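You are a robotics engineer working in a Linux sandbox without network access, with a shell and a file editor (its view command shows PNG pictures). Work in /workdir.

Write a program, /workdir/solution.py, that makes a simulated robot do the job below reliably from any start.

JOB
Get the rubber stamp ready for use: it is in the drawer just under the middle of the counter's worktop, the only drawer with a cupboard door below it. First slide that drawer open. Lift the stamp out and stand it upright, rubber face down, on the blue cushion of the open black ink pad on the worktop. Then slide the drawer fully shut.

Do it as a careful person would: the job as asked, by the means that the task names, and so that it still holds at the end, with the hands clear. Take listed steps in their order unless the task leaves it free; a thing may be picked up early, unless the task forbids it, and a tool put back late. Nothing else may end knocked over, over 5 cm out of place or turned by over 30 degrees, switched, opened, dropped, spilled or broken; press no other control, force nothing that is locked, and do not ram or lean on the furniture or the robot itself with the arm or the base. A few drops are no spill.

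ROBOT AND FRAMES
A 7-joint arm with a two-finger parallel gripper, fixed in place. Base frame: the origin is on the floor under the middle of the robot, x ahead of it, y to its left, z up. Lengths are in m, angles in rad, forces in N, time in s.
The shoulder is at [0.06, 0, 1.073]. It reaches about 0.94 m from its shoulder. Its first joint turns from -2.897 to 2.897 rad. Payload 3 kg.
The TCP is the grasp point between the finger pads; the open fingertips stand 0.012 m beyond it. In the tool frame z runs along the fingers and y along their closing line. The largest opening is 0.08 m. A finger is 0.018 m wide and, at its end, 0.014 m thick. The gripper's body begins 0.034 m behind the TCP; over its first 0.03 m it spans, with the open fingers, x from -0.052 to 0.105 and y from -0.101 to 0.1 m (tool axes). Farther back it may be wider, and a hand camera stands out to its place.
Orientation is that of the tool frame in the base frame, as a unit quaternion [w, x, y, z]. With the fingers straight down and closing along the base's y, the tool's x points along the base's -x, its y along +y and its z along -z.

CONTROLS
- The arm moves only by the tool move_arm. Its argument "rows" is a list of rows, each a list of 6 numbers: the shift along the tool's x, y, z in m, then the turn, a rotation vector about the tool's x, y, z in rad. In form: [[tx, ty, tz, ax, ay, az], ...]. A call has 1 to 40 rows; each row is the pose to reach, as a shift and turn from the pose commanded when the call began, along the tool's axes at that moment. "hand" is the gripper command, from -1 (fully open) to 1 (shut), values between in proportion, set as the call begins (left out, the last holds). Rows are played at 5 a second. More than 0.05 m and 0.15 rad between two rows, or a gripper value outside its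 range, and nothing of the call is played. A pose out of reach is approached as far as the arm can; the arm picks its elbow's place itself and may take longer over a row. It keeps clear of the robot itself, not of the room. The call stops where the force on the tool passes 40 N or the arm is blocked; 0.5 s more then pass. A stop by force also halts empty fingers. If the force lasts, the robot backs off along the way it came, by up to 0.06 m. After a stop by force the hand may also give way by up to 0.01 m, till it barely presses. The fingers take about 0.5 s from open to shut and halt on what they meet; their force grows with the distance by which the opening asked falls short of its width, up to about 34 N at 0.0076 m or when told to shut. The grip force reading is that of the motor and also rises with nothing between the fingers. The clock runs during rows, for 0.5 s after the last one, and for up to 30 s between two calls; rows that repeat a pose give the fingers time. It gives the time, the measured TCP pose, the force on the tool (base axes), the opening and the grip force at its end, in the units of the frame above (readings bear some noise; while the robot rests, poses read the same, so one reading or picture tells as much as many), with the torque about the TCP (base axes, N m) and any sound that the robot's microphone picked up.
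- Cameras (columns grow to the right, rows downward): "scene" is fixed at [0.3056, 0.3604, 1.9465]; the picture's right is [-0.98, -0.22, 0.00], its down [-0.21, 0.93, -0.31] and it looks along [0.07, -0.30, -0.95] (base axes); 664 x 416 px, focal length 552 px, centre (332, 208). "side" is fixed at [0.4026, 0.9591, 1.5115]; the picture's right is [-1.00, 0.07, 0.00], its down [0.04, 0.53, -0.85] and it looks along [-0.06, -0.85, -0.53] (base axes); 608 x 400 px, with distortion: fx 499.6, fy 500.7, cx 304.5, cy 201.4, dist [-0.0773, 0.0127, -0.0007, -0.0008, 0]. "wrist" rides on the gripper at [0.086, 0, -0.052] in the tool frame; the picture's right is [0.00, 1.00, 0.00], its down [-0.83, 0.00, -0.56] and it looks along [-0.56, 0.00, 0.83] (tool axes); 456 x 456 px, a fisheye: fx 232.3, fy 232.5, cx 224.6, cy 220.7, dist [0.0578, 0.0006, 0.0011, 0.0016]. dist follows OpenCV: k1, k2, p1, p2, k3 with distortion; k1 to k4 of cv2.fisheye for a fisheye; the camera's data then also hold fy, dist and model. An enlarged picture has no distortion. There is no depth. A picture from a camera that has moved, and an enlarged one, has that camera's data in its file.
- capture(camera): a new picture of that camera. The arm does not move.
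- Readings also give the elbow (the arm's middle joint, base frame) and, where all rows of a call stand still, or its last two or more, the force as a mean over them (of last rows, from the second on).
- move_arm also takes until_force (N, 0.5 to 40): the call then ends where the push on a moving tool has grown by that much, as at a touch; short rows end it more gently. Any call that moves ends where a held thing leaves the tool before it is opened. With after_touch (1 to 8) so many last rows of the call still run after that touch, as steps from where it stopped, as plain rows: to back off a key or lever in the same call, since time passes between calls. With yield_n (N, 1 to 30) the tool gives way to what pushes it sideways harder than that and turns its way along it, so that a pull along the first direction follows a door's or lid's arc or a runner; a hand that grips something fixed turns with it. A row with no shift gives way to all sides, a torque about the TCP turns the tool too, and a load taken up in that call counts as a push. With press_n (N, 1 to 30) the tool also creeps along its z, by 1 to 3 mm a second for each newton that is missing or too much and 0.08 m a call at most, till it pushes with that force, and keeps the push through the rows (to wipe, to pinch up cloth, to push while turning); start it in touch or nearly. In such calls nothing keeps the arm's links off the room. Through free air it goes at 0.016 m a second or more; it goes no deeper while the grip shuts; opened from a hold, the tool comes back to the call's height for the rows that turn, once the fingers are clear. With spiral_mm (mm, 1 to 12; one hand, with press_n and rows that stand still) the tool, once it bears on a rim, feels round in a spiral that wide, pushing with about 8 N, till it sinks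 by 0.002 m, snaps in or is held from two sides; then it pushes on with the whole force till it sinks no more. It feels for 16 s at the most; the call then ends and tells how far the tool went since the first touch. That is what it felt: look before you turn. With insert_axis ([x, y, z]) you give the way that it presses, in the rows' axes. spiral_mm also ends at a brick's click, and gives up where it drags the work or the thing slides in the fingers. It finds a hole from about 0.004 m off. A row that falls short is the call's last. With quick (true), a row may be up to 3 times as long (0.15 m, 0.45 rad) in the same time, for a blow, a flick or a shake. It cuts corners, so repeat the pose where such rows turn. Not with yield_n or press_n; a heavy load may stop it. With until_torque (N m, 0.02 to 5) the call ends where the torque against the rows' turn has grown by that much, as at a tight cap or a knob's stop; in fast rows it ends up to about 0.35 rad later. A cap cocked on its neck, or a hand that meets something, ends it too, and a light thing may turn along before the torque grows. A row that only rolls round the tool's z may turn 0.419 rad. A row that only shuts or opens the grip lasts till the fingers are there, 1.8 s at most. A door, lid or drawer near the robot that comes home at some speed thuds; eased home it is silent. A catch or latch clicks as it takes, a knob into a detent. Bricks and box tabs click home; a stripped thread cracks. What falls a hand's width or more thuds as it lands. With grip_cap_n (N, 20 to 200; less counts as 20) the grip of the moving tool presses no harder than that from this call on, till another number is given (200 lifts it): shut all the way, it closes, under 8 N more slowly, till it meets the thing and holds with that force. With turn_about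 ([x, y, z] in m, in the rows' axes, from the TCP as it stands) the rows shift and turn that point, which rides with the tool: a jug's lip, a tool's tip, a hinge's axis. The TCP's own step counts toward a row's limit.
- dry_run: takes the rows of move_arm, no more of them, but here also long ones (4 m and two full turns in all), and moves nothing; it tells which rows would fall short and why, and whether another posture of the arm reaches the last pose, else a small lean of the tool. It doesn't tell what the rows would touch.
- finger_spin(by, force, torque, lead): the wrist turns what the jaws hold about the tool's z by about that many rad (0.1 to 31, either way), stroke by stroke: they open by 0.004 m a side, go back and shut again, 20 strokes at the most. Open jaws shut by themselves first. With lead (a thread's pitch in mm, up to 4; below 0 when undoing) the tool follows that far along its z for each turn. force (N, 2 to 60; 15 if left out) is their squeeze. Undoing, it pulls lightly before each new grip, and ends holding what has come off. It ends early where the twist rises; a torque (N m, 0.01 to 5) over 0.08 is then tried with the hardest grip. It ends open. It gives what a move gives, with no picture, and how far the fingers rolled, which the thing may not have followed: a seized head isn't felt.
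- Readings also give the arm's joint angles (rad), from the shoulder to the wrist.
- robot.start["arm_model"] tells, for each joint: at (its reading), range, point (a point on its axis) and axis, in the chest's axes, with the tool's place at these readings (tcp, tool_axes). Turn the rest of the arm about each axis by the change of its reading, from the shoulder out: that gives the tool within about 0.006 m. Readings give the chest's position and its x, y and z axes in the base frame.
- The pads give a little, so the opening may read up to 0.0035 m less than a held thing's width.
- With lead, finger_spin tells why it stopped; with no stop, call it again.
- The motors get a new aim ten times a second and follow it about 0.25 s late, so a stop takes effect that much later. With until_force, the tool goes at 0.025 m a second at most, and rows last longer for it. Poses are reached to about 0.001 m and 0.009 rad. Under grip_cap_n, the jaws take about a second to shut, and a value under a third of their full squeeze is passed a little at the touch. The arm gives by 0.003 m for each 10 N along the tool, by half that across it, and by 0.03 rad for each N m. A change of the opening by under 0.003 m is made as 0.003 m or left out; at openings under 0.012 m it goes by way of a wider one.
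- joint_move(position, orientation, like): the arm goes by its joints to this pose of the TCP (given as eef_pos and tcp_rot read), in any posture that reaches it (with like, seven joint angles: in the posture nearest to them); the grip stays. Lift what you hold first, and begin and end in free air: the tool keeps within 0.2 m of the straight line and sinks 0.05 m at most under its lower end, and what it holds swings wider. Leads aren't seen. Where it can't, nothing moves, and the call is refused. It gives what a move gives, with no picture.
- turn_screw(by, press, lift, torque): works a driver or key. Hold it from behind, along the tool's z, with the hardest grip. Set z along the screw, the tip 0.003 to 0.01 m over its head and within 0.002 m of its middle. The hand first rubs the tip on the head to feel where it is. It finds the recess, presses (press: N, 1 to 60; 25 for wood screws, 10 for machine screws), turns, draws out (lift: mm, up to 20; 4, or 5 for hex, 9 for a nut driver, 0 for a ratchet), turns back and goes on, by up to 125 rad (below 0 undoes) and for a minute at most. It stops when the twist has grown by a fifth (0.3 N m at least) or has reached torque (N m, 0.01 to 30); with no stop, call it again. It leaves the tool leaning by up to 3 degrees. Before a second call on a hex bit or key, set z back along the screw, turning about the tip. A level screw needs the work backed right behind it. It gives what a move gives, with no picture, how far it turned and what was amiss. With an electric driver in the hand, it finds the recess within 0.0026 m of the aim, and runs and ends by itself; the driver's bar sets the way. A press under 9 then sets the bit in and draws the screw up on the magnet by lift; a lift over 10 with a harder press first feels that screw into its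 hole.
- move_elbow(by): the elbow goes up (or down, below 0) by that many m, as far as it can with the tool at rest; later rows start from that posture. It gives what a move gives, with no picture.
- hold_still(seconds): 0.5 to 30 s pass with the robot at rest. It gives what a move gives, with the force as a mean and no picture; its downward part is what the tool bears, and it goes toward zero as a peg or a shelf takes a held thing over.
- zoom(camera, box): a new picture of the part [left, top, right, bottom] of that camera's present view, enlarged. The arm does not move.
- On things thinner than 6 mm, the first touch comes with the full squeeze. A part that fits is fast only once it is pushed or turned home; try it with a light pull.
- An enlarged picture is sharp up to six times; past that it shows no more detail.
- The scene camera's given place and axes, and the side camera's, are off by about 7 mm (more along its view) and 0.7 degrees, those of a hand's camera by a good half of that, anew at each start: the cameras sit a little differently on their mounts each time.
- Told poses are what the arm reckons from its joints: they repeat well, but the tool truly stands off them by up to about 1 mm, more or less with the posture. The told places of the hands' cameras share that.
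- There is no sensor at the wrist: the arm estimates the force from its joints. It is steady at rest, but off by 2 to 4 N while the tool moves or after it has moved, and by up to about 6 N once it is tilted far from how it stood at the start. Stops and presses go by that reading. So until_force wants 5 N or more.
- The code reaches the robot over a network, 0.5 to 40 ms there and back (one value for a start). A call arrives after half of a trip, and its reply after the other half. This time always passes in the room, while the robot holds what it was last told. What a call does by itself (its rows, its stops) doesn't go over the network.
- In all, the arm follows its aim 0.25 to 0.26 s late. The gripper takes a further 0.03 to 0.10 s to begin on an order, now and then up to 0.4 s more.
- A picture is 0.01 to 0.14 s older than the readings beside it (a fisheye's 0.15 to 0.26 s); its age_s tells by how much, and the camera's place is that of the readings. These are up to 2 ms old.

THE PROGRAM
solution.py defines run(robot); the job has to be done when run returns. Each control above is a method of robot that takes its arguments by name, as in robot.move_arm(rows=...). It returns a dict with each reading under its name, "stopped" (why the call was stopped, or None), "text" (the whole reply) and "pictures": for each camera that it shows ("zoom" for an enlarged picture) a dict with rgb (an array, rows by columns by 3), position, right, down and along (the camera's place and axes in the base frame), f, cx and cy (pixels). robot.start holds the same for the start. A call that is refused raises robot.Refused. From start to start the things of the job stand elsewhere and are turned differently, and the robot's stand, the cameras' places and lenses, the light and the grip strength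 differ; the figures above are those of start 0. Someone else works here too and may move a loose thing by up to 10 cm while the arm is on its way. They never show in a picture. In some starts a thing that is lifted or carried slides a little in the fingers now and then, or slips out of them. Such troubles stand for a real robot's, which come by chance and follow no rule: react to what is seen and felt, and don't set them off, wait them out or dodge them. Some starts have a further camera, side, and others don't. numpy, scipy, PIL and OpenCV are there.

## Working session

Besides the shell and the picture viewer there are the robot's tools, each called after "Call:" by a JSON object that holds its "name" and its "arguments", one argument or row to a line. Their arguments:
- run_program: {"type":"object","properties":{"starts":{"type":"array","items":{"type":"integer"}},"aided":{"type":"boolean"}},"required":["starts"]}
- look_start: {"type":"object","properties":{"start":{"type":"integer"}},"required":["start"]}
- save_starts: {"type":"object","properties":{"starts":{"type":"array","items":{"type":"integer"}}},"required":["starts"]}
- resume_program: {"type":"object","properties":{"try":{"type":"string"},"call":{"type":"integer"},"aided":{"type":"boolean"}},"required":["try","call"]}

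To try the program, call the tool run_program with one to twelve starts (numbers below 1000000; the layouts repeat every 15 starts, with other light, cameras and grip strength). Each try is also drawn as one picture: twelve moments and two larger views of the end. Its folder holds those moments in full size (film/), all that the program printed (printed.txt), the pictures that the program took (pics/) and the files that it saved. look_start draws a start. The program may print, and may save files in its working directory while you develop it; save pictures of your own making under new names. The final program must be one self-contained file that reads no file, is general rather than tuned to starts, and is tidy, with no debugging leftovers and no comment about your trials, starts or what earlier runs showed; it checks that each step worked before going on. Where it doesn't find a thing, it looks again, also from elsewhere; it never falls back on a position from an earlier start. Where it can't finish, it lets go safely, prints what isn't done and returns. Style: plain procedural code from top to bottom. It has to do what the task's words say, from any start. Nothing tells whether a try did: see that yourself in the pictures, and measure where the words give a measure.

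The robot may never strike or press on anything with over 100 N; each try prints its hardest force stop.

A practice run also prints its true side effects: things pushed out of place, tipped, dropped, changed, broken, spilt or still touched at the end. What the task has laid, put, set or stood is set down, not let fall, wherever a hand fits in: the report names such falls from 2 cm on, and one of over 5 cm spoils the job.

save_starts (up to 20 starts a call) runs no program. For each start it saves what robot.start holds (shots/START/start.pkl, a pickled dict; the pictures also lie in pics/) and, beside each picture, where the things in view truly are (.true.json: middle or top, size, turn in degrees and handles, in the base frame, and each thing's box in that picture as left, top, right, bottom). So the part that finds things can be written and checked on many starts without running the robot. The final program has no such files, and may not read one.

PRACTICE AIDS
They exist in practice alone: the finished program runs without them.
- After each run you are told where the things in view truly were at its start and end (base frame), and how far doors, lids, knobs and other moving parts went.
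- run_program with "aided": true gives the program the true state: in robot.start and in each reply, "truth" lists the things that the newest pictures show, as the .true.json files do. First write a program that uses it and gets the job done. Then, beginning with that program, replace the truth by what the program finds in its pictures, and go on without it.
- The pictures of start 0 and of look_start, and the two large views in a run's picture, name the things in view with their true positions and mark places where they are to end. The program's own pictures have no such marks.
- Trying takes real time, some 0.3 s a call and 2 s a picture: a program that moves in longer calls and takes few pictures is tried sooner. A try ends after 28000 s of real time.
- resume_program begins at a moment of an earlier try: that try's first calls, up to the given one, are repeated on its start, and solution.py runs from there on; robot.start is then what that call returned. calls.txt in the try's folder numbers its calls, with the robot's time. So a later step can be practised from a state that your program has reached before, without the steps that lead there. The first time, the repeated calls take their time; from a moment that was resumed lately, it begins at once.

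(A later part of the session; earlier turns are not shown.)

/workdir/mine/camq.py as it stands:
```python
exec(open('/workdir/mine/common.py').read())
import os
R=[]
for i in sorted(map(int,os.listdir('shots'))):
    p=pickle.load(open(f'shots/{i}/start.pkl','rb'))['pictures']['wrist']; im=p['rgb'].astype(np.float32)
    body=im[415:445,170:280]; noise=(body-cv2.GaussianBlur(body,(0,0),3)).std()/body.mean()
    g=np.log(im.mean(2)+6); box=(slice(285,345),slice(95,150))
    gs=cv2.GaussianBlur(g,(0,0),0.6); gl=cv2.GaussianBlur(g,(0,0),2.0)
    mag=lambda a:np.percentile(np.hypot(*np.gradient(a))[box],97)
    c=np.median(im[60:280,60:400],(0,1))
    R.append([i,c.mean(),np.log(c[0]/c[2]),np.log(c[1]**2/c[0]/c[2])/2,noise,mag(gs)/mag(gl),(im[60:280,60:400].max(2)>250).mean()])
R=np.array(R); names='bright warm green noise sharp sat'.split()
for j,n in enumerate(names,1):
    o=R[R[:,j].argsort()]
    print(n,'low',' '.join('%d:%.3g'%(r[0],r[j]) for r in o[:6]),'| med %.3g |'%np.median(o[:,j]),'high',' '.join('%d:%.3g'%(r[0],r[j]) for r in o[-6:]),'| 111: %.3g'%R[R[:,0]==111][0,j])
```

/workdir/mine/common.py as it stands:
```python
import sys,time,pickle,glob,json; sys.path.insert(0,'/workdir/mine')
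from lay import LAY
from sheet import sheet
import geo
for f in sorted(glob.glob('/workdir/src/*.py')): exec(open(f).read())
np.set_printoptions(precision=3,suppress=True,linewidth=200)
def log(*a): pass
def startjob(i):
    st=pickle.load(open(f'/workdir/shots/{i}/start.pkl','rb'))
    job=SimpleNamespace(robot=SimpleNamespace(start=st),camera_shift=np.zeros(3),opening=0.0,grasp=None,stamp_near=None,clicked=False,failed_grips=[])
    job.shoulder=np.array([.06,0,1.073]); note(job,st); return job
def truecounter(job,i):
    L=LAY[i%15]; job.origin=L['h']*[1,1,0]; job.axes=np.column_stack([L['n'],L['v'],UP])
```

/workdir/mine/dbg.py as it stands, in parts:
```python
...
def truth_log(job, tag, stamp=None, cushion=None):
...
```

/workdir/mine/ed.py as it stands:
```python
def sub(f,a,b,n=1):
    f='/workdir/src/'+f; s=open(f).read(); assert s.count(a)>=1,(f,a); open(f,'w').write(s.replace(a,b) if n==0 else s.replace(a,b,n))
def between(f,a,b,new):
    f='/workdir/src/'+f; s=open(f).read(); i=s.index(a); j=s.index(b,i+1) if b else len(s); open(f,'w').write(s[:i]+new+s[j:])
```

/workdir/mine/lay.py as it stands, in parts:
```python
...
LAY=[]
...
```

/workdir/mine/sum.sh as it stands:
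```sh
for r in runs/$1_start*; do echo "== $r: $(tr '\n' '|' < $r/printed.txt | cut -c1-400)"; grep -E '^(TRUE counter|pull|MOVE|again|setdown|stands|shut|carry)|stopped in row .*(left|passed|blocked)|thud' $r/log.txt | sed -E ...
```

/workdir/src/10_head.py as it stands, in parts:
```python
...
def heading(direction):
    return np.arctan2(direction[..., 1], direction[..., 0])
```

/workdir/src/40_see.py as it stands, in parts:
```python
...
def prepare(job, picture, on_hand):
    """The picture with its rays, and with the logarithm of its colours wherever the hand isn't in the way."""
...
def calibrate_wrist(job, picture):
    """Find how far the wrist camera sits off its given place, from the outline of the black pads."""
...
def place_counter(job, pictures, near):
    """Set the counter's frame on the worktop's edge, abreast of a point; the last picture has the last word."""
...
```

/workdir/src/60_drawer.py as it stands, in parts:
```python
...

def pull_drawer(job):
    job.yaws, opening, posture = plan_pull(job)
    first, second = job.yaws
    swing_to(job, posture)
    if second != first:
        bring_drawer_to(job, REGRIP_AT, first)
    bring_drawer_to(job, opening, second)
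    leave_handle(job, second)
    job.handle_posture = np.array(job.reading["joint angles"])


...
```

Call:
{"name": "save_starts", "arguments": {
  "starts": [259,260,261,262,263,264,265,266,267,268,269,270,271,272,273,274,275,276,277,278]
}}

```text
shots/259: start.pkl, pics/000_scene.true.json, pics/000_wrist.true.json, pics/000_side.true.json
shots/260: start.pkl, pics/000_scene.true.json, pics/000_wrist.true.json, pics/000_side.true.json
shots/261: start.pkl, pics/000_scene.true.json, pics/000_wrist.true.json, pics/000_side.true.json
shots/262: start.pkl, pics/000_scene.true.json, pics/000_wrist.true.json, pics/000_side.true.json
shots/263: start.pkl, pics/000_scene.true.json, pics/000_wrist.true.json, pics/000_side.true.json
shots/264: start.pkl, pics/000_scene.true.json, pics/000_wrist.true.json, pics/000_side.true.json
shots/265: start.pkl, pics/000_scene.true.json, pics/000_wrist.true.json, pics/000_side.true.json
shots/266: start.pkl, pics/000_scene.true.json, pics/000_wrist.true.json, pics/000_side.true.json
shots/267: start.pkl, pics/000_scene.true.json, pics/000_wrist.true.json, pics/000_side.true.json
shots/268: start.pkl, pics/000_scene.true.json, pics/000_wrist.true.json, pics/000_side.true.json
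shots/269: start.pkl, pics/000_scene.true.json, pics/000_wrist.true.json, pics/000_side.true.json
shots/270: start.pkl, pics/000_scene.true.json, pics/000_wrist.true.json, pics/000_side.true.json
shots/271: start.pkl, pics/000_scene.true.json, pics/000_wrist.true.json, pics/000_side.true.json
shots/272: start.pkl, pics/000_scene.true.json, pics/000_wrist.true.json, pics/000_side.true.json
shots/273: start.pkl, pics/000_scene.true.json, pics/000_wrist.true.json, pics/000_side.true.json
shots/274: start.pkl, pics/000_scene.true.json, pics/000_wrist.true.json, pics/000_side.true.json
shots/275: start.pkl, pics/000_scene.true.json, pics/000_wrist.true.json, pics/000_side.true.json
shots/276: start.pkl, pics/000_scene.true.json, pics/000_wrist.true.json, pics/000_side.true.json
shots/277: start.pkl, pics/000_scene.true.json, pics/000_wrist.true.json, pics/000_side.true.json
shots/278: start.pkl, pics/000_scene.true.json, pics/000_wrist.true.json, pics/000_side.true.json
```

Call:
{"name": "save_starts", "arguments": {
  "starts": [279,280,281,282,283,284,285,286,287,288,289,290,291,292,293,294,295,296,297,298]
}}

```text
shots/279: start.pkl, pics/000_scene.true.json, pics/000_wrist.true.json, pics/000_side.true.json
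shots/280: start.pkl, pics/000_scene.true.json, pics/000_wrist.true.json, pics/000_side.true.json
shots/281: start.pkl, pics/000_scene.true.json, pics/000_wrist.true.json, pics/000_side.true.json
shots/282: start.pkl, pics/000_scene.true.json, pics/000_wrist.true.json, pics/000_side.true.json
shots/283: start.pkl, pics/000_scene.true.json, pics/000_wrist.true.json, pics/000_side.true.json
shots/284: start.pkl, pics/000_scene.true.json, pics/000_wrist.true.json, pics/000_side.true.json
shots/285: start.pkl, pics/000_scene.true.json, pics/000_wrist.true.json, pics/000_side.true.json
shots/286: start.pkl, pics/000_scene.true.json, pics/000_wrist.true.json, pics/000_side.true.json
shots/287: start.pkl, pics/000_scene.true.json, pics/000_wrist.true.json, pics/000_side.true.json
shots/288: start.pkl, pics/000_scene.true.json, pics/000_wrist.true.json, pics/000_side.true.json
shots/289: start.pkl, pics/000_scene.true.json, pics/000_wrist.true.json, pics/000_side.true.json
shots/290: start.pkl, pics/000_scene.true.json, pics/000_wrist.true.json, pics/000_side.true.json
shots/291: start.pkl, pics/000_scene.true.json, pics/000_wrist.true.json, pics/000_side.true.json
shots/292: start.pkl, pics/000_scene.true.json, pics/000_wrist.true.json, pics/000_side.true.json
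shots/293: start.pkl, pics/000_scene.true.json, pics/000_wrist.true.json, pics/000_side.true.json
shots/294: start.pkl, pics/000_scene.true.json, pics/000_wrist.true.json, pics/000_side.true.json
shots/295: start.pkl, pics/000_scene.true.json, pics/000_wrist.true.json, pics/000_side.true.json
shots/296: start.pkl, pics/000_scene.true.json, pics/000_wrist.true.json, pics/000_side.true.json
shots/297: start.pkl, pics/000_scene.true.json, pics/000_wrist.true.json, pics/000_side.true.json
shots/298: start.pkl, pics/000_scene.true.json, pics/000_wrist.true.json, pics/000_side.true.json
```

```bash
cd /workdir && grep -n "def open_drawer" -A 18 src/60_drawer.py && grep -n "def find_drawer" -A 20 src/40*.py && python3 mine/camq.py
```

```text
99:def open_drawer(job):
100-    """Find the drawer and pull it out; while it stays shut, look for it anew from aside."""
101-    pictures = [prepare(job, picture, camera == "wrist") for camera, picture in job.robot.start["pictures"].items()]
102-    place_counter(job, pictures, job.pose[0])
103-    for aside in 0.0, 0.12, -0.12:
104-        find_drawer(job, pictures, aside)
105-        try:
106-            return pull_drawer(job)
107-        except (Setback, job.robot.Refused) as setback:
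108-            if job.opening > 0.01:
109-                raise
110-            print(f"Trying again: {setback}")
111-            let_go(job)
112-            job.opening = 0.0
113-    raise Setback("the drawer stays shut")
114-
115-
116-def press_home(job, force):
117-    """Push the held drawer in till it bears with that force; tells whether it is shut."""
161:def find_drawer(job, first_pictures, aside):
162-    """Look at the counter's front from place to place, till the drawer is seen twice at one spot."""
163-    pictures = list(first_pictures)
164-    sidesteps, seen = [0.25, -0.5, 0.75, -1.0, 0.5, 0.0], False
165-    while sidesteps:
166-        stances = [(u, aside + side * shift, tilt) for shift, side, (u, tilt) in product(
167-            (0, 0.1, 0.2, 0.3), (1, -1), [(-0.25, 0.65), (-0.18, 0.55)])]
168-        view_from(job, [(to_base(job, u, v, 1.07), job.axes @ pointing(0, tilt)) for u, v, tilt in stances])
169-        pictures.append(look(job))
170-        place_counter(job, pictures, job.origin)
171-        v = see_drawer(job, pictures[-1])
172-        confirmed = seen and v is not None and abs(v) < 0.02
173-        sidestep = sidesteps.pop(0) if seen or v is None else 0.0
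174-        job.origin = to_base(job, 0, sidestep if v is None else v, 0)
175-        log("counter", job.origin, np.degrees(heading(job.axes[:, 0])))  #DBG
176-        if confirmed:
177-            return measure_edge(job, pictures)
178-        seen = v is not None
179-    raise Setback("the drawer is nowhere to be seen")
180-
181-
bright low 296:48.7 235:59 236:61.3 265:62 245:64.7 53:64.7 | med 83 | high 50:109 218:110 293:111 275:111 277:114 207:143 | 111: 90.3
warm low 111:-0.168 210:-0.116 226:-0.108 274:-0.104 249:-0.101 238:-0.0953 | med 0.0488 | high 10:0.233 282:0.235 251:0.236 17:0.25 206:0.261 59:0.288 | 111: -0.168
green low 46:-0.0181 211:-0.0134 218:-0.0134 229:-0.012 55:-0.0115 19:-0.0113 | med 0.0201 | high 264:0.052 295:0.0536 216:0.0551 242:0.0559 212:0.0651 251:0.0733 | 111: 0.0311
noise low 23:0.00468 220:0.00495 224:0.00519 44:0.00573 30:0.00587 13:0.0059 | med 0.013 | high 203:0.0327 204:0.0498 252:0.0575 210:0.0591 268:0.0648 216:0.0785 | 111: 0.0131
sharp low 4:1.55 14:1.56 38:1.61 263:1.61 271:1.64 215:1.64 | med 1.95 | high 43:2.32 28:2.32 221:2.35 21:2.39 17:2.39 264:2.58 | 111: 1.69
sat low 0:0 1:0 2:0 3:0 4:0 5:0 | med 0 | high 279:5.35e-05 33:6.68e-05 294:0.000187 207:0.000201 205:0.000227 203:0.00171 | 111: 0
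```

```bash
cd /workdir && python3 - <<'E'
from PIL import Image, ImageDraw
S=[111,296,235,236,207,277,210,206,251,216,268,252,204,203,263,264,271,215]
W=Image.new('RGB',(300*6,300*3))
for k,s in enumerate(S):
    m=Image.open(f'shots/{s}/pics/000_wrist.png').convert('RGB').resize((300,300)); ImageDraw.Draw(m).text((4,4),str(s),fill=(255,255,0)); W.paste(m,(300*(k%6),300*(k//6)))
W.save('mine/a.png')
E
```

```text
(no output)
```

View /workdir/mine/a.png

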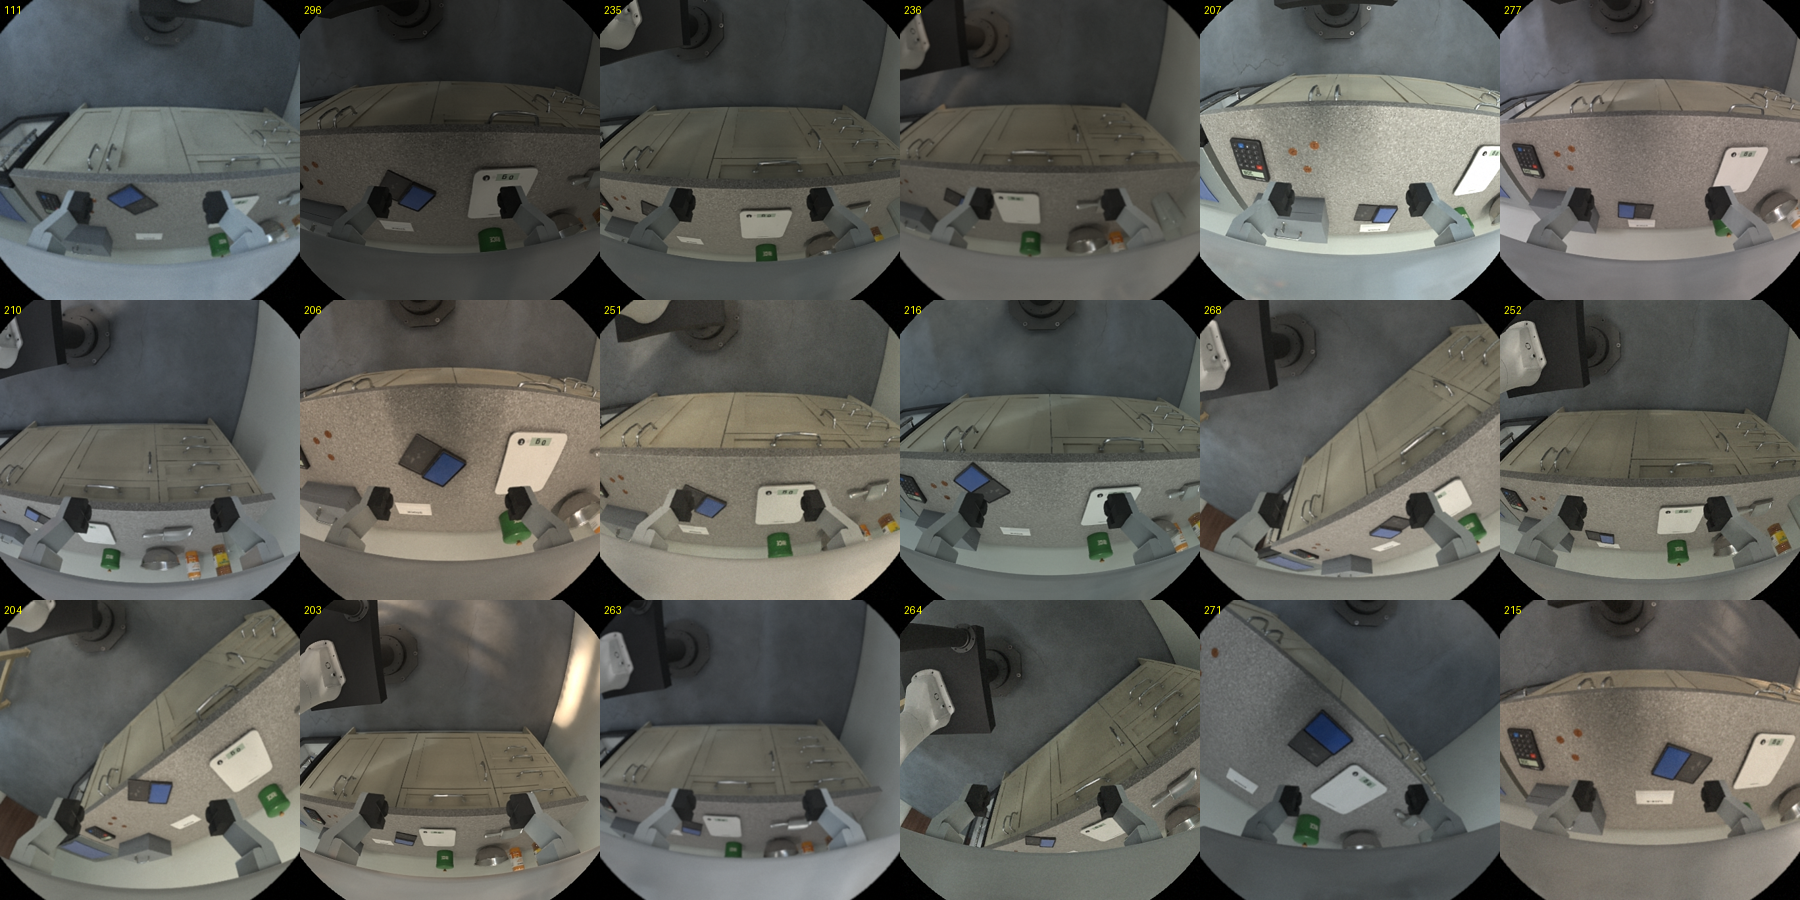

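```bash
cd /workdir && python3 - <<'E'
exec(open('/workdir/mine/ed.py').read())
sub('60_drawer.py',"def pull_drawer(job):\n","def pull_drawer(job):\n    truth_log(job, \"find the drawer\")  #DBG\n")
E
sh mine/build.sh && cat > mine/first.py <<'E'
exec(open('/workdir/mine/common.py').read())
import os
out=[]
for i in [111]+list(range(200,299)):
    job=startjob(i); P=job.robot.start['pictures']; L=LAY[i%15]
    fit=[]; log=lambda *a: fit.append(a)
    calibrate_wrist(job,P['wrist'])
    pics=[prepare(job,p,k=='wrist') for k,p in P.items() if k!='side']
    place_counter(job,pics,L['h'])
    du=(job.origin-L['h'])@L['n']; da=np.degrees(heading(L['n']@job.axes))
    out.append([i,fit[0][2],1000*du,da,*(1000*job.camera_shift)])
    if abs(du)>0.02 or abs(da)>2 or fit[0][2]<0.65: print(np.array(out[-1]),flush=True)
out=np.array(out); print(np.percentile(out[:,1:],[0,5,50,95,100],axis=0))
E
(timeout 560 python3 mine/first.py > mine/first.txt 2>&1; cat mine/first.txt)
```

```text
[289.      0.736 -64.152 -80.     -4.25    3.5     5.5  ]
[[  0.704 -64.152 -80.    -11.25   -4.5   -10.75 ]
 [  0.739  -8.069  -0.6    -7.25   -3.513  -5.25 ]
 [  0.834  -0.855   0.1    -1.      0.      0.875]
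 [  0.903   4.888   0.705   3.5     3.5     8.55 ]
 [  0.914   8.405   1.      6.25    6.     13.5  ]]
```

Call:
{"name": "run_program", "arguments": {
  "starts": [111,296,207,236,206,203,263,271,210,251],
  "aided": true
}}

```text
start 111: the program ran to its end; ended at 135 s after 68 calls; force stops 0; side effects: none; picture: runs/028_start111/film.png
truly, at the start (base frame, m): left counter cupboard drawer middle [0.876, 0.297, 0.779], slid to 0.0 (shut 0.0, open 0.475); ink pad top [0.688, -0.177, 0.924], turned -53.0 degrees; ink pad middle [0.717, -0.155, 0.918], turned -53.0 degrees
truly, at the end (base frame, m): left counter cupboard drawer middle [0.876, 0.297, 0.779], slid to 0.0001 (shut 0.0, open 0.475); rubber stamp middle [0.688, -0.178, 0.963], turned -52.0 degrees; ink pad top [0.689, -0.178, 0.924], turned -52.0 degrees; kitchen scale tare button middle [0.742, 0.195, 0.929], slid to -0.0 (shut 0.0, open 0.002); kitchen scale middle [0.828, 0.25, 0.919], turned -90.0 degrees; scoop middle [0.778, 0.58, 0.931], turned -90.0 degrees
truly, parts that move: left counter cupboard drawer slides from 0 (shut) to 475 (open) mm: 0 at the start, 0 to 462.8 on the way, 0.1 at the end; kitchen scale tare button slides from 0 (shut) to 2 (open) mm: -0 at the start, -0 to -0 on the way, -0 at the end; left counter cupboard door turns from 0 (shut) to 94 (open) degrees: 0 at the start, 0 to 0 on the way, 0 at the end; cash box key turns from 0 (shut) to 90 (open) degrees: 0 at the start, 0 to 0 on the way, 0 at the end; cash box lid turns from 0 (shut) to 105 (open) degrees: -0 at the start, -0 to -0 on the way, -0 at the end
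The stamp stands on the cushion and the drawer is shut.

start 296: the program ran to its end; ended at 157 s after 91 calls; force stops 0; side effects: none; picture: runs/028_start296/film.png
truly, at the start (base frame, m): left counter cupboard drawer middle [0.726, 0.447, 0.779], slid to 0.0 (shut 0.0, open 0.475); ink pad top [0.686, 0.162, 0.924], turned 145.0 degrees; kitchen scale tare button middle [0.592, 0.345, 0.929], slid to -0.0 (shut 0.0, open 0.002); ink pad middle [0.665, 0.132, 0.918], turned 145.0 degrees; kitchen scale middle [0.678, 0.4, 0.919], turned -90.0 degrees
truly, at the end (base frame, m): left counter cupboard drawer middle [0.726, 0.447, 0.779], slid to -0.0 (shut 0.0, open 0.475); rubber stamp middle [0.686, 0.16, 0.963], turned -34.0 degrees; ink pad top [0.686, 0.162, 0.924], turned 145.0 degrees; kitchen scale tare button middle [0.592, 0.345, 0.929], slid to -0.0 (shut 0.0, open 0.002); kitchen scale middle [0.678, 0.4, 0.919], turned -90.0 degrees; scoop middle [0.628, 0.73, 0.931], turned -90.0 degrees; ink pad middle [0.665, 0.132, 0.918], turned 145.0 degrees
truly, parts that move: left counter cupboard drawer slides from 0 (shut) to 475 (open) mm: 0 at the start, 0 to 352.4 on the way, -0 at the end; kitchen scale tare button slides from 0 (shut) to 2 (open) mm: -0 at the start, -0 to -0 on the way, -0 at the end; left counter cupboard door turns from 0 (shut) to 94 (open) degrees: 0 at the start, 0 to 0 on the way, 0 at the end; cash box key turns from 0 (shut) to 90 (open) degrees: 0 at the start, 0 to 0 on the way, 0 at the end
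The stamp stands on the cushion and the drawer is shut.

start 207: the program ran to its end; ended at 129 s after 65 calls; force stops 0; side effects: none; picture: runs/028_start207/film.png
truly, at the start (base frame, m): left counter cupboard drawer middle [0.676, 0.597, 0.779], slid to 0.0 (shut 0.0, open 0.475); ink pad top [0.838, 0.219, 0.924], turned 172.0 degrees; coin middle [0.528, 0.0, 0.911], turned -80.0 degrees; coin middle [0.548, -0.06, 0.911], turned -130.0 degrees; coin middle [0.608, -0.03, 0.911], turned 180.0 degrees; calculator middle [0.578, -0.2, 0.92], turned -96.0 degrees
truly, at the end (base frame, m): left counter cupboard drawer middle [0.676, 0.597, 0.779], slid to -0.0 (shut 0.0, open 0.475); rubber stamp middle [0.839, 0.219, 0.963], turned 172.0 degrees; ink pad top [0.838, 0.219, 0.924], turned 172.0 degrees; kitchen scale tare button middle [0.542, 0.495, 0.929], slid to -0.0 (shut 0.0, open 0.002); kitchen scale middle [0.628, 0.55, 0.919], turned -90.0 degrees; scoop middle [0.578, 0.88, 0.931], turned -90.0 degrees
truly, parts that move: left counter cupboard drawer slides from 0 (shut) to 475 (open) mm: 0 at the start, 0 to 447.4 on the way, -0 at the end; kitchen scale tare button slides from 0 (shut) to 2 (open) mm: -0 at the start, -0 to -0 on the way, -0 at the end; left counter cupboard door turns from 0 (shut) to 94 (open) degrees: 0 at the start, 0 to 0 on the way, 0 at the end; cash box key turns from 0 (shut) to 90 (open) degrees: 0 at the start, 0 to 0 on the way, 0 at the end; cash box lid turns from 0 (shut) to 105 (open) degrees: -0 at the start, -0 to -0 on the way, -0 at the end
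The stamp stands on the cushion and the drawer is shut.

start 236: the program ran to its end; ended at 369 s after 205 calls; force stops 0; side effects: none; picture: runs/028_start236/film.png
truly, at the start (base frame, m): left counter cupboard drawer middle [0.726, 0.447, 0.779], slid to 0.0 (shut 0.0, open 0.475); ink pad top [0.686, 0.162, 0.924], turned 145.0 degrees
truly, at the end (base frame, m): left counter cupboard drawer middle [0.726, 0.447, 0.779], slid to 0.0 (shut 0.0, open 0.475); rubber stamp middle [0.685, 0.161, 0.963], turned 145.0 degrees; ink pad top [0.686, 0.162, 0.924], turned 145.0 degrees; kitchen scale tare button middle [0.592, 0.345, 0.929], slid to -0.0 (shut 0.0, open 0.002); kitchen scale middle [0.678, 0.4, 0.919], turned -90.0 degrees; scoop middle [0.628, 0.73, 0.931], turned -90.0 degrees; ink pad middle [0.665, 0.132, 0.918], turned 145.0 degrees
truly, parts that move: left counter cupboard drawer slides from 0 (shut) to 475 (open) mm: 0 at the start, 0 to 346.6 on the way, 0 at the end; kitchen scale tare button slides from 0 (shut) to 2 (open) mm: -0 at the start, -0 to -0 on the way, -0 at the end; left counter cupboard door turns from 0 (shut) to 94 (open) degrees: 0 at the start, 0 to 0 on the way, 0 at the end
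Trying again: stopped in row 22: the held thing left the tool; the commanded pose is now the measured one
Trying again: stopped in row 10: the held thing left the tool; the commanded pose is now the measured one
Trying again: stopped in row 16: the held thing left the tool; the commanded pose is now the measured one
The stamp stands on the cushion and the drawer is shut.

start 206: the program ran to its end; ended at 157 s after 92 calls; force stops 0; side effects: none; picture: runs/028_start206/film.png
truly, at the start (base frame, m): left counter cupboard drawer middle [0.726, 0.448, 0.779], slid to 0.0 (shut 0.0, open 0.475); ink pad top [0.686, 0.162, 0.924], turned 145.0 degrees; kitchen scale tare button middle [0.592, 0.345, 0.929], slid to -0.0 (shut 0.0, open 0.002); ink pad middle [0.665, 0.132, 0.918], turned 145.0 degrees; kitchen scale middle [0.678, 0.4, 0.919], turned -90.0 degrees; coin middle [0.578, -0.15, 0.911], turned -80.0 degrees
truly, at the end (base frame, m): left counter cupboard drawer middle [0.726, 0.448, 0.779], slid to 0.0 (shut 0.0, open 0.475); rubber stamp middle [0.686, 0.162, 0.963], turned -34.0 degrees; ink pad top [0.687, 0.162, 0.924], turned 145.0 degrees; kitchen scale tare button middle [0.592, 0.345, 0.929], slid to -0.0 (shut 0.0, open 0.002); kitchen scale middle [0.678, 0.4, 0.919], turned -90.0 degrees; scoop middle [0.628, 0.73, 0.931], turned -90.0 degrees; ink pad middle [0.666, 0.132, 0.918], turned 145.0 degrees
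truly, parts that move: left counter cupboard drawer slides from 0 (shut) to 475 (open) mm: 0 at the start, 0 to 348.2 on the way, 0 at the end; kitchen scale tare button slides from 0 (shut) to 2 (open) mm: -0 at the start, -0 to -0 on the way, -0 at the end; left counter cupboard door turns from 0 (shut) to 94 (open) degrees: 0 at the start, 0 to 0 on the way, 0 at the end
The stamp stands on the cushion and the drawer is shut.

start 203: the program ran to its end; ended at 796 s after 375 calls; force stops 0; side effects: none; picture: runs/028_start203/film.png
truly, at the start (base frame, m): left counter cupboard drawer middle [0.826, 0.447, 0.779], slid to 0.0 (shut 0.0, open 0.475); ink pad top [0.866, 0.205, 0.924], turned 71.0 degrees
truly, at the end (base frame, m): left counter cupboard drawer middle [0.825, 0.447, 0.779], slid to 0.0004 (shut 0.0, open 0.475); rubber stamp middle [0.867, 0.204, 0.963], turned -109.0 degrees; ink pad top [0.866, 0.205, 0.924], turned 71.0 degrees; kitchen scale tare button middle [0.692, 0.345, 0.929], slid to -0.0 (shut 0.0, open 0.002); kitchen scale middle [0.778, 0.4, 0.919], turned -90.0 degrees; scoop middle [0.728, 0.73, 0.931], turned -90.0 degrees; ink pad middle [0.832, 0.216, 0.918], turned 71.0 degrees
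truly, parts that move: left counter cupboard drawer slides from 0 (shut) to 475 (open) mm: 0 at the start, 0 to 449.4 on the way, 0.4 at the end; kitchen scale tare button slides from 0 (shut) to 2 (open) mm: -0 at the start, -0 to -0 on the way, -0 at the end; left counter cupboard door turns from 0 (shut) to 94 (open) degrees: 0 at the start, 0 to 0 on the way, 0 at the end
Trying again: stopped in row 10: the held thing left the tool; the commanded pose is now the measured one
Trying again: stopped in row 3: the held thing left the tool; the commanded pose is now the measured one
Trying again: stopped in row 3: the held thing left the tool; the commanded pose is now the measured one
Trying again: stopped in row 8: the held thing left the tool; the commanded pose is now the measured one
Trying again: stopped in row 3: the held thing left the tool; the commanded pose is now the measured one
Trying again: stopped in row 3: the held thing left the tool; the commanded pose is now the measured one
Trying again: stopped in row 3: the held thing left the tool; the commanded pose is now the measured one
Trying again: stopped in row 28: the held thing left the tool; the commanded pose is now the measured one
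The stamp stands on the cushion and the drawer is shut.

start 263: the program ran to its end; ended at 156 s after 88 calls; force stops 0; side effects: none; picture: runs/028_start263/film.png
truly, at the start (base frame, m): left counter cupboard drawer middle [0.826, 0.448, 0.779], slid to 0.0 (shut 0.0, open 0.475); ink pad top [0.866, 0.205, 0.924], turned 71.0 degrees
truly, at the end (base frame, m): left counter cupboard drawer middle [0.826, 0.448, 0.779], slid to 0.0 (shut 0.0, open 0.475); rubber stamp middle [0.868, 0.207, 0.963], turned 72.0 degrees; ink pad top [0.866, 0.205, 0.924], turned 71.0 degrees; kitchen scale tare button middle [0.692, 0.345, 0.929], slid to -0.0 (shut 0.0, open 0.002); kitchen scale middle [0.778, 0.4, 0.919], turned -90.0 degrees; scoop middle [0.728, 0.73, 0.931], turned -90.0 degrees; ink pad middle [0.832, 0.217, 0.918], turned 71.0 degrees
truly, parts that move: left counter cupboard drawer slides from 0 (shut) to 475 (open) mm: 0 at the start, 0 to 447.4 on the way, 0 at the end; kitchen scale tare button slides from 0 (shut) to 2 (open) mm: -0 at the start, -0 to -0 on the way, -0 at the end; left counter cupboard door turns from 0 (shut) to 94 (open) degrees: 0 at the start, 0 to 0 on the way, 0 at the end
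Trying again: stopped in row 6: the held thing left the tool; the commanded pose is now the measured one
The stamp stands on the cushion and the drawer is shut.

start 271: the program ran to its end; ended at 127 s after 68 calls; force stops 0; side effects: none; picture: runs/028_start271/film.png
truly, at the start (base frame, m): left counter cupboard drawer middle [0.9, -0.126, 0.779], slid to 0.0 (shut 0.0, open 0.475); ink pad top [0.606, -0.173, 0.924], turned -138.0 degrees; ink pad middle [0.63, -0.2, 0.918], turned -138.0 degrees; kitchen scale tare button middle [0.733, -0.104, 0.929], slid to -0.0 (shut 0.0, open 0.002); kitchen scale middle [0.833, -0.126, 0.919], turned -135.0 degrees; coin middle [0.373, -0.444, 0.911], turned -125.0 degrees
truly, at the end (base frame, m): left counter cupboard drawer middle [0.9, -0.126, 0.779], slid to 0.0 (shut 0.0, open 0.475); rubber stamp middle [0.604, -0.173, 0.963], turned 43.0 degrees; ink pad top [0.606, -0.173, 0.924], turned -138.0 degrees; kitchen scale tare button middle [0.733, -0.104, 0.929], slid to -0.0 (shut 0.0, open 0.002); kitchen scale middle [0.833, -0.126, 0.919], turned -135.0 degrees; ink pad middle [0.63, -0.2, 0.918], turned -138.0 degrees; scoop middle [1.031, 0.143, 0.931], turned -135.0 degrees
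truly, parts that move: left counter cupboard drawer slides from 0 (shut) to 475 (open) mm: 0 at the start, 0 to 462.3 on the way, 0 at the end; kitchen scale tare button slides from 0 (shut) to 2 (open) mm: -0 at the start, -0 to -0 on the way, -0 at the end; left counter cupboard door turns from 0 (shut) to 94 (open) degrees: 0 at the start, 0 to 0 on the way, 0 at the end
The stamp stands on the cushion and the drawer is shut.

start 210: the program ran to its end; ended at 128 s after 65 calls; force stops 0; side effects: none; picture: runs/028_start210/film.png
truly, at the start (base frame, m): left counter cupboard drawer middle [0.876, 0.297, 0.779], slid to 0.0 (shut 0.0, open 0.475); ink pad top [0.737, -0.053, 0.924], turned -41.0 degrees
truly, at the end (base frame, m): left counter cupboard drawer middle [0.876, 0.297, 0.779], slid to 0.0001 (shut 0.0, open 0.475); rubber stamp middle [0.738, -0.052, 0.963], turned -41.0 degrees; ink pad top [0.738, -0.053, 0.924], turned -41.0 degrees; kitchen scale tare button middle [0.742, 0.195, 0.929], slid to -0.0 (shut 0.0, open 0.002); kitchen scale middle [0.828, 0.25, 0.919], turned -90.0 degrees; scoop middle [0.778, 0.58, 0.931], turned -90.0 degrees; ink pad middle [0.761, -0.026, 0.918], turned -41.0 degrees
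truly, parts that move: left counter cupboard drawer slides from 0 (shut) to 475 (open) mm: 0 at the start, 0 to 463.1 on the way, 0.1 at the end; kitchen scale tare button slides from 0 (shut) to 2 (open) mm: -0 at the start, -0 to -0 on the way, -0 at the end; left counter cupboard door turns from 0 (shut) to 94 (open) degrees: 0 at the start, 0 to 0 on the way, 0 at the end
The stamp stands on the cushion and the drawer is shut.

start 251: the program ran to its end; ended at 161 s after 90 calls; force stops 0; side effects: none; picture: runs/028_start251/film.png
truly, at the start (base frame, m): left counter cupboard drawer middle [0.726, 0.447, 0.779], slid to 0.0 (shut 0.0, open 0.475); ink pad top [0.686, 0.162, 0.924], turned 145.0 degrees; kitchen scale tare button middle [0.592, 0.345, 0.929], slid to -0.0 (shut 0.0, open 0.002); kitchen scale middle [0.678, 0.4, 0.919], turned -90.0 degrees; ink pad middle [0.665, 0.132, 0.918], turned 145.0 degrees
truly, at the end (base frame, m): left counter cupboard drawer middle [0.726, 0.447, 0.779], slid to 0.0001 (shut 0.0, open 0.475); rubber stamp middle [0.686, 0.162, 0.963], turned -34.0 degrees; ink pad top [0.686, 0.162, 0.924], turned 145.0 degrees; kitchen scale tare button middle [0.592, 0.345, 0.929], slid to -0.0 (shut 0.0, open 0.002); kitchen scale middle [0.678, 0.4, 0.919], turned -90.0 degrees; scoop middle [0.628, 0.73, 0.931], turned -90.0 degrees; ink pad middle [0.666, 0.132, 0.918], turned 145.0 degrees
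truly, parts that move: left counter cupboard drawer slides from 0 (shut) to 475 (open) mm: 0 at the start, 0 to 346.1 on the way, 0.1 at the end; kitchen scale tare button slides from 0 (shut) to 2 (open) mm: -0 at the start, -0 to -0 on the way, -0 at the end; left counter cupboard door turns from 0 (shut) to 94 (open) degrees: 0 at the start, 0 to 0 on the way, 0 at the end; cash box key turns from 0 (shut) to 90 (open) degrees: 0 at the start, 0 to 0 on the way, 0 at the end
The stamp stands on the cushion and the drawer is shut.
```

```bash
cd /workdir && grep -E "^(MOVE|TRUE (round|gripped|down)|again|grip|jaws|held|check)|left the tool" runs/028_start203/log.txt | sed -E 's/np.float64//g; s/q=\[[^]]*\]//; s/  +/ /g' | cut -c1-230 | head -90; grep -h "^handle\|TRUE counter" runs/028*/log.txt | tr '\n' ';'
```

```text
jaws 0.0450 {} -> t=28.7 [0.4794, 0.4489, 0.7959] F=[0.2, 0.5, 1.8] gap=0.045 
jaws 0 {'yield_n': 6} -> t=34.9 [0.5802, 0.4472, 0.7959] F=[-0.4, -1.6, 1.6] gap=0.0112 
jaws 0.0450 {} -> t=45.1 [0.1306, 0.447, 0.7958] F=[1.4, 0.0, 1.2] gap=0.0451 
TRUE round [0.304, 0.365, 0.798] [[0.304, 0.365, 0.82]] -11.0000 0 [0.062, 0.032, 0.078] knob in tool [101.906 -83.478 270.872]
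MOVE [ 0.274 -0.245 0.924] 1.0000 0.5670 0.0300 [0.837 0.345 0.09 1.626 0.097 2.036 0.157]
jaws 0.0600 {} -> t=61.9 [0.3798, 0.4477, 1.0996] F=[-0.2, 0.5, -1.2] gap=0.0601 
again [ 3.044 0.711 -0.003] 0.0014 0.9225
jaws 0 {} -> t=72.0 [0.3063, 0.3653, 0.8239] F=[-0.8, 0.9, 0.0] gap=0.0295 
TRUE gripped [0.305, 0.364, 0.799] [[0.305, 0.364, 0.82]] -11.0000 0 [0.062, 0.032, 0.078] knob in tool [-0.826 -1.184 4.15 ]
go [0.852 0.203 1.01 ] {} -> t=76.1 [0.3737, 0.4168, 0.9807] F=[0.0, 1.5, 0.1] gap=0.0 stopped in row 10: the held thing left the tool; the commanded pose is now the measured one ['heard: thud', 'stopped in row 10: the held thing 
jaws 0.0500 {} -> t=77.4 [0.3736, 0.4167, 0.9805] F=[0.2, 1.7, 0.5] gap=0.0496 
TRUE round [0.344, 0.448, 0.782] [[0.326, 0.437, 0.775]] 30.0000 108 [0.062, 0.032, 0.078] knob in tool [-193.601 49.066 227.92 ]
MOVE [-0.129 -0.008 0.794] -0.3258 0.9407 0.0300 [ 1.023 -0.108 0.001 2.198 0. 1.051 -2.645]
jaws 0.0500 {} -> t=102.2 [0.3953, 0.4388, 1.0699] F=[-1.2, -0.5, 0.4] gap=0.0496 
again [ 1.493 -0.058 -0.077] 0.0010 0.9321
jaws 0 {} -> t=117.0 [0.3249, 0.4385, 0.7779] F=[0.1, 0.0, 1.8] gap=0.0298 
TRUE gripped [0.344, 0.449, 0.782] [[0.325, 0.439, 0.775]] 28.0000 108 [0.062, 0.032, 0.078] knob in tool [-0.039 -0.197 3.452]
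go [0.325 0.439 0.818] {} -> t=118.1 [0.3254, 0.4381, 0.8183] F=[-1.2, 1.5, -0.6] gap=0.0 stopped in row 3: the held thing left the tool; the commanded pose is now the measured one ['stopped in row 3: the held thing left the tool;
jaws 0.0500 {} -> t=119.6 [0.3255, 0.4381, 0.8183] F=[-1.1, 1.4, -0.4] gap=0.0496 
TRUE round [0.334, 0.444, 0.782] [[0.316, 0.434, 0.775]] 28.0000 108 [0.062, 0.032, 0.078] knob in tool [ -9.698 -1.02 295.02 ]
MOVE [-0.132 0.015 0.794] -0.3255 0.9800 0.0300 [ 1.048 -0.13 -0.005 2.223 -0.001 1.049 -2.59 ]
jaws 0.0500 {} -> t=145.1 [0.3252, 0.4382, 1.0697] F=[-0.5, -0.2, -0.3] gap=0.0496 
again [ 2.51 0.388 -0.09 ] 0.0118 0.9228
jaws 0 {} -> t=155.6 [0.3167, 0.4368, 0.7783] F=[-1.1, 1.4, 1.8] gap=0.0298 
TRUE gripped [0.334, 0.445, 0.782] [[0.316, 0.436, 0.775]] 26.0000 108 [0.062, 0.032, 0.078] knob in tool [ 0.468 -0.133 3.437]
again [-0.741 -0.419 -1.366] 0.0357 0.9506
TRUE down [0.416, 0.446, 0.782] [[0.398, 0.436, 0.775]] 28.0000 109 [0.062, 0.032, 0.078] knob in tool [-1.607 0.066 3.159]
jaws 0.0500 {} -> t=166.3 [0.3993, 0.4368, 0.7782] F=[0.2, 0.9, 2.2] gap=0.0499 
TRUE round [0.416, 0.446, 0.782] [[0.398, 0.437, 0.775]] 27.0000 108 [0.062, 0.032, 0.078] knob in tool [ -7.599 0.09 294.904]
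MOVE [-0.16 -0. 0.759] 1.0000 -0.3188 0.0300 [ 0.879 -0.253 0.039 2.526 -1.533 0.335 -1.321]
jaws 0.0500 {} -> t=193.5 [0.3977, 0.4369, 1.0705] F=[-0.7, 0.8, -0.7] gap=0.0499 
again [ 1.515 -1.152 -0.038] 0.0005 0.9016
jaws 0 {} -> t=206.1 [0.3971, 0.4359, 0.7775] F=[-0.3, 1.3, 1.2] gap=0.0295 
TRUE gripped [0.416, 0.446, 0.782] [[0.398, 0.436, 0.775]] 27.0000 109 [0.062, 0.032, 0.078] knob in tool [-0.98 1.677 3.13 ]
go [0.368 0.422 0.802] {} -> t=208.0 [0.3699, 0.4222, 0.8046] F=[0.8, 1.5, 1.3] gap=0.0 stopped in row 3: the held thing left the tool; the commanded pose is now the measured one ['stopped in row 3: the held thing left the tool; t
jaws 0.0500 {} -> t=209.5 [0.3699, 0.4221, 0.8046] F=[0.7, 1.4, -0.1] gap=0.0499 
TRUE round [0.385, 0.43, 0.782] [[0.366, 0.42, 0.775]] 28.0000 108 [0.062, 0.032, 0.078] knob in tool [-217.918 -0.02 200.707]
MOVE [-0.129 -0.009 0.794] -0.3263 0.9407 0.0300 [ 0.947 -0.076 -0.001 2.162 -0. 1.056 -2.685]
jaws 0.0500 {} -> t=235.8 [0.3418, 0.4076, 1.0699] F=[0.1, 0.9, 0.2] gap=0.0499 
again [ 4.064 0.042 -0.097] 0.0052 0.9272
jaws 0 {} -> t=248.6 [0.366, 0.4216, 0.7784] F=[-0.4, 1.0, 1.9] gap=0.0298 
TRUE gripped [0.385, 0.431, 0.782] [[0.366, 0.422, 0.775]] 26.0000 108 [0.062, 0.032, 0.078] knob in tool [-0.055 0.044 3.43 ]
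again [-0.613 0.338 -1.468] 0.0539 0.9407
TRUE down [0.416, 0.448, 0.782] [[0.396, 0.454, 0.775]] -18.0000 109 [0.062, 0.032, 0.078] knob in tool [0.394 0.074 3.306]
jaws 0.0500 {} -> t=260.4 [0.3956, 0.4542, 0.7783] F=[-0.5, 1.1, 1.7] gap=0.0499 
TRUE round [0.416, 0.448, 0.782] [[0.396, 0.454, 0.775]] -17.0000 108 [0.062, 0.032, 0.078] knob in tool [ -2.853 -1.55 294.984]
MOVE [-0.16 -0. 0.759] 1.0000 -0.2990 0.0300 [ 1.262 0.041 -0.021 2.147 -1.017 1.182 -1.077]
jaws 0.0500 {} -> t=288.3 [0.3944, 0.4547, 1.0702] F=[-0.6, -0.2, 0.5] gap=0.0499 
again [-0.886 0.861 -0.047] 0.0083 0.9280
jaws 0 {} -> t=300.3 [0.3932, 0.4578, 0.7773] F=[-1.8, 0.4, 0.8] gap=0.0301 
TRUE gripped [0.417, 0.45, 0.782] [[0.397, 0.457, 0.775]] -20.0000 108 [0.062, 0.032, 0.078] knob in tool [-0.006 -1.251 4.371]
go [0.421 0.445 0.842] {} -> t=303.5 [0.4185, 0.4488, 0.8619] F=[0.0, 0.9, 0.9] gap=0.0 stopped in row 8: the held thing left the tool; the commanded pose is now the measured one ['stopped in row 8: the held thing left the tool; t
jaws 0.0500 {} -> t=304.8 [0.4188, 0.4486, 0.8619] F=[0.4, 0.4, 1.0] gap=0.0495 
TRUE round [0.406, 0.579, 0.775] [[0.386, 0.57, 0.775]] 114.0000 89 [0.062, 0.032, 0.078] knob in tool [ 65.477 121.006 319.775]
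MOVE [-0.129 0.014 0.775] -0.0001 0.5512 0.0170 [ 1.038 0.441 -0.072 1.461 0.032 1.241 -1.031]
jaws 0.0370 {} -> t=348.1 [0.4188, 0.4487, 1.0998] F=[-1.7, 1.3, 0.4] gap=0.0375 
again [ 1.544 -2.518 -0.093] 0.0158 0.8398
jaws 0 {} -> t=361.6 [0.4432, 0.5728, 0.7834] F=[-0.6, 1.5, 2.0] gap=0.0166 
TRUE gripped [0.407, 0.58, 0.775] [[0.387, 0.571, 0.776]] 114.0000 89 [0.062, 0.032, 0.078] knob in tool [-22.09 53.11 6.913]
again [-1.134 0.48 -0.808] 0.0289 0.8325
TRUE down [0.415, 0.446, 0.775] [[0.395, 0.437, 0.775]] 115.0000 90 [0.062, 0.032, 0.078] knob in tool [-20.918 52.401 8.151]
jaws 0.0370 {} -> t=372.6 [0.4509, 0.4387, 0.7843] F=[-0.4, 1.6, -0.8] gap=0.0364 
TRUE round [0.414, 0.446, 0.775] [[0.394, 0.437, 0.775]] 115.0000 89 [0.062, 0.032, 0.078] knob in tool [-26.348 55.398 294.154]
MOVE [-0.148 0.032 0.775] 0.0000 0.9607 0.0300 [ 0.969 0.015 -0.049 2.053 0.001 1.074 0.491]
jaws 0.0500 {} -> t=410.5 [0.4483, 0.4401, 1.0703] F=[-1.2, 1.6, 0.5] gap=0.0495 
again [-3.185 -2.085 -0.212] 0.0027 0.8773
jaws 0 {} -> t=423.5 [0.3925, 0.4358, 0.7782] F=[-1.1, 1.4, 1.8] gap=0.03 
TRUE gripped [0.414, 0.446, 0.775] [[0.394, 0.437, 0.775]] 114.0000 89 [0.062, 0.032, 0.078] knob in tool [-1.943 0.929 3.776]
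again [0.403 0.469 0.305] 0.0298 0.9035
TRUE down [0.418, 0.445, 0.776] [[0.41, 0.425, 0.775]] 160.0000 91 [0.062, 0.032, 0.078] knob in tool [-2.456 0.591 3.272]
jaws 0.0500 {} -> t=434.9 [0.4097, 0.4223, 0.7781] F=[-1.5, 0.7, 1.8] gap=0.0499 
TRUE round [0.418, 0.445, 0.775] [[0.41, 0.425, 0.775]] 160.0000 89 [0.062, 0.032, 0.078] knob in tool [ 4.682 0.069 294.987]
MOVE [-0.16 -0. 0.759] 1.0000 0.2135 0.0300 [ 0.842 -0.193 0.011 2.427 0.316 0.518 -0.611]
jaws 0.0500 {} -> t=447.4 [0.4087, 0.4208, 1.0698] F=[-1.2, 1.2, -0.5] gap=0.0499 
again [-1.843 -3.485 -0.18 ] 0.0039 0.9236
jaws 0 {} -> t=458.4 [0.4104, 0.4233, 0.7789] F=[-0.6, -0.5, 0.4] gap=0.03 
TRUE gripped [0.418, 0.445, 0.775] [[0.411, 0.425, 0.775]] 161.0000 89 [0.062, 0.032, 0.078] knob in tool [ 0.192 -0.11 3.906]
go [0.405 0.408 0.815] {} -> t=459.6 [0.4042, 0.4068, 0.8153] F=[0.2, 0.0, -0.3] gap=0.0 stopped in row 3: the held thing left the tool; the commanded pose is now the measured one ['stopped in row 3: the held thing left the tool; 
jaws 0.0500 {} -> t=460.9 [0.4044, 0.4068, 0.8152] F=[0.2, -0.1, -0.3] gap=0.0495 
TRUE round [0.413, 0.431, 0.775] [[0.405, 0.41, 0.775]] 160.0000 89 [0.062, 0.032, 0.078] knob in tool [104.969 1.112 276.413]
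MOVE [-0.148 0.032 0.775] -0.0004 0.9991 0.0300 [ 0.932 -0.029 -0.061 2.106 -0.002 1.064 -0.346]
jaws 0.0500 {} -> t=498.4 [0.3984, 0.3907, 1.0693] F=[-0.6, 1.5, 0.9] gap=0.0495 
again [-2.433 0.024 -0.139] 0.0042 0.9051
jaws 0 {} -> t=508.7 [0.4042, 0.4087, 0.7785] F=[0.0, 1.4, 1.0] gap=0.0298 
TRUE gripped [0.412, 0.431, 0.775] [[0.405, 0.411, 0.775]] 159.0000 89 [0.062, 0.032, 0.078] knob in tool [-1.832 0.75 3.845]
go [0.405 0.409 0.819] {} -> t=510.0 [0.4041, 0.4089, 0.8184] F=[-1.3, 1.1, -0.5] gap=0.0 stopped in row 3: the held thing left the tool; the commanded pose is now the measured one ['stopped in row 3: the held thing left the tool;
jaws 0.0500 {} -> t=511.6 [0.4041, 0.4089, 0.8183] F=[-1.2, 1.0, -0.6] gap=0.0499 
TRUE round [0.409, 0.422, 0.775] [[0.4, 0.402, 0.775]] 157.0000 89 [0.062, 0.032, 0.078] knob in tool [ 8.595 1.375 294.978]
MOVE [-0.147 0.031 0.775] -0.0005 0.7999 0.0170 [ 0.896 0.077 0.037 1.975 -0.003 1.089 -1.81 ]
jaws 0.0370 {} -> t=549.0 [0.4044, 0.4088, 1.0701] F=[-0.5, 0.2, -0.4] gap=0.0369 
handle 0.3600 0.1932 0.0000;handle 0.1560 0.8096 0.0000;handle 0.0000 0.5787 0.0000;TRUE counter [-0.089 -2.549] 0.4000;handle 0.0060 1.1295 0.0000;handle -0.0030 1.1398 0.0000;TRUE counter [-1.564 -0.339] 0.2000;handle 0.2730 1.0552 0.1715;handle 0.0000 1.1117 0.0000;TRUE counter [ 0.217 -1.343] 0.1000;handle 0.5160 0.8973 0.0000;handle 0.0030 1.0612 0.0000;TRUE counter [-2.43  -5.999] 0.9000;handle -0.1980 1.1098 0.0000;handle -0.0030 1.1123 0.0000;TRUE counter [-1.564  2.463] 0.3000;handle -0.0630 1.0238 0.0000;handle -0.0030 1.0031 0.0000;TRUE counter [ 0.081 -4.996] 0.5000;handle 0.1620 1.0990 0.0000;handle -0.0030 1.0521 0.0000;TRUE counter [-1.707  5.212] 0.6000;handle -0.0690 1.0733 0.0000;handle -0.0090 1.0068 0.0000;TRUE counter [0.433 2.374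] 0.2000;handle 0.2730 0.6663 0.0000;handle 0.0000 1.0088 0.0000;TRUE counter [-2.187  2.108] -0.4000;handle 0.1920 1.0298 0.0000;handle 0.0030 1.0205 0.0000;TRUE counter [-1.575  0.868] -0.7000;
```

```bash
cd /workdir && python3 - <<'E'
from PIL import Image
ims=[Image.open(f'shots/289/pics/000_{n}.png').convert('RGB') for n in('scene','wrist','side')]
W=Image.new('RGB',(sum(i.width for i in ims),456)); x=0
for i in ims: W.paste(i,(x,0)); x+=i.width
W.save('mine/a.png')
E
```

```text
(no output)
```

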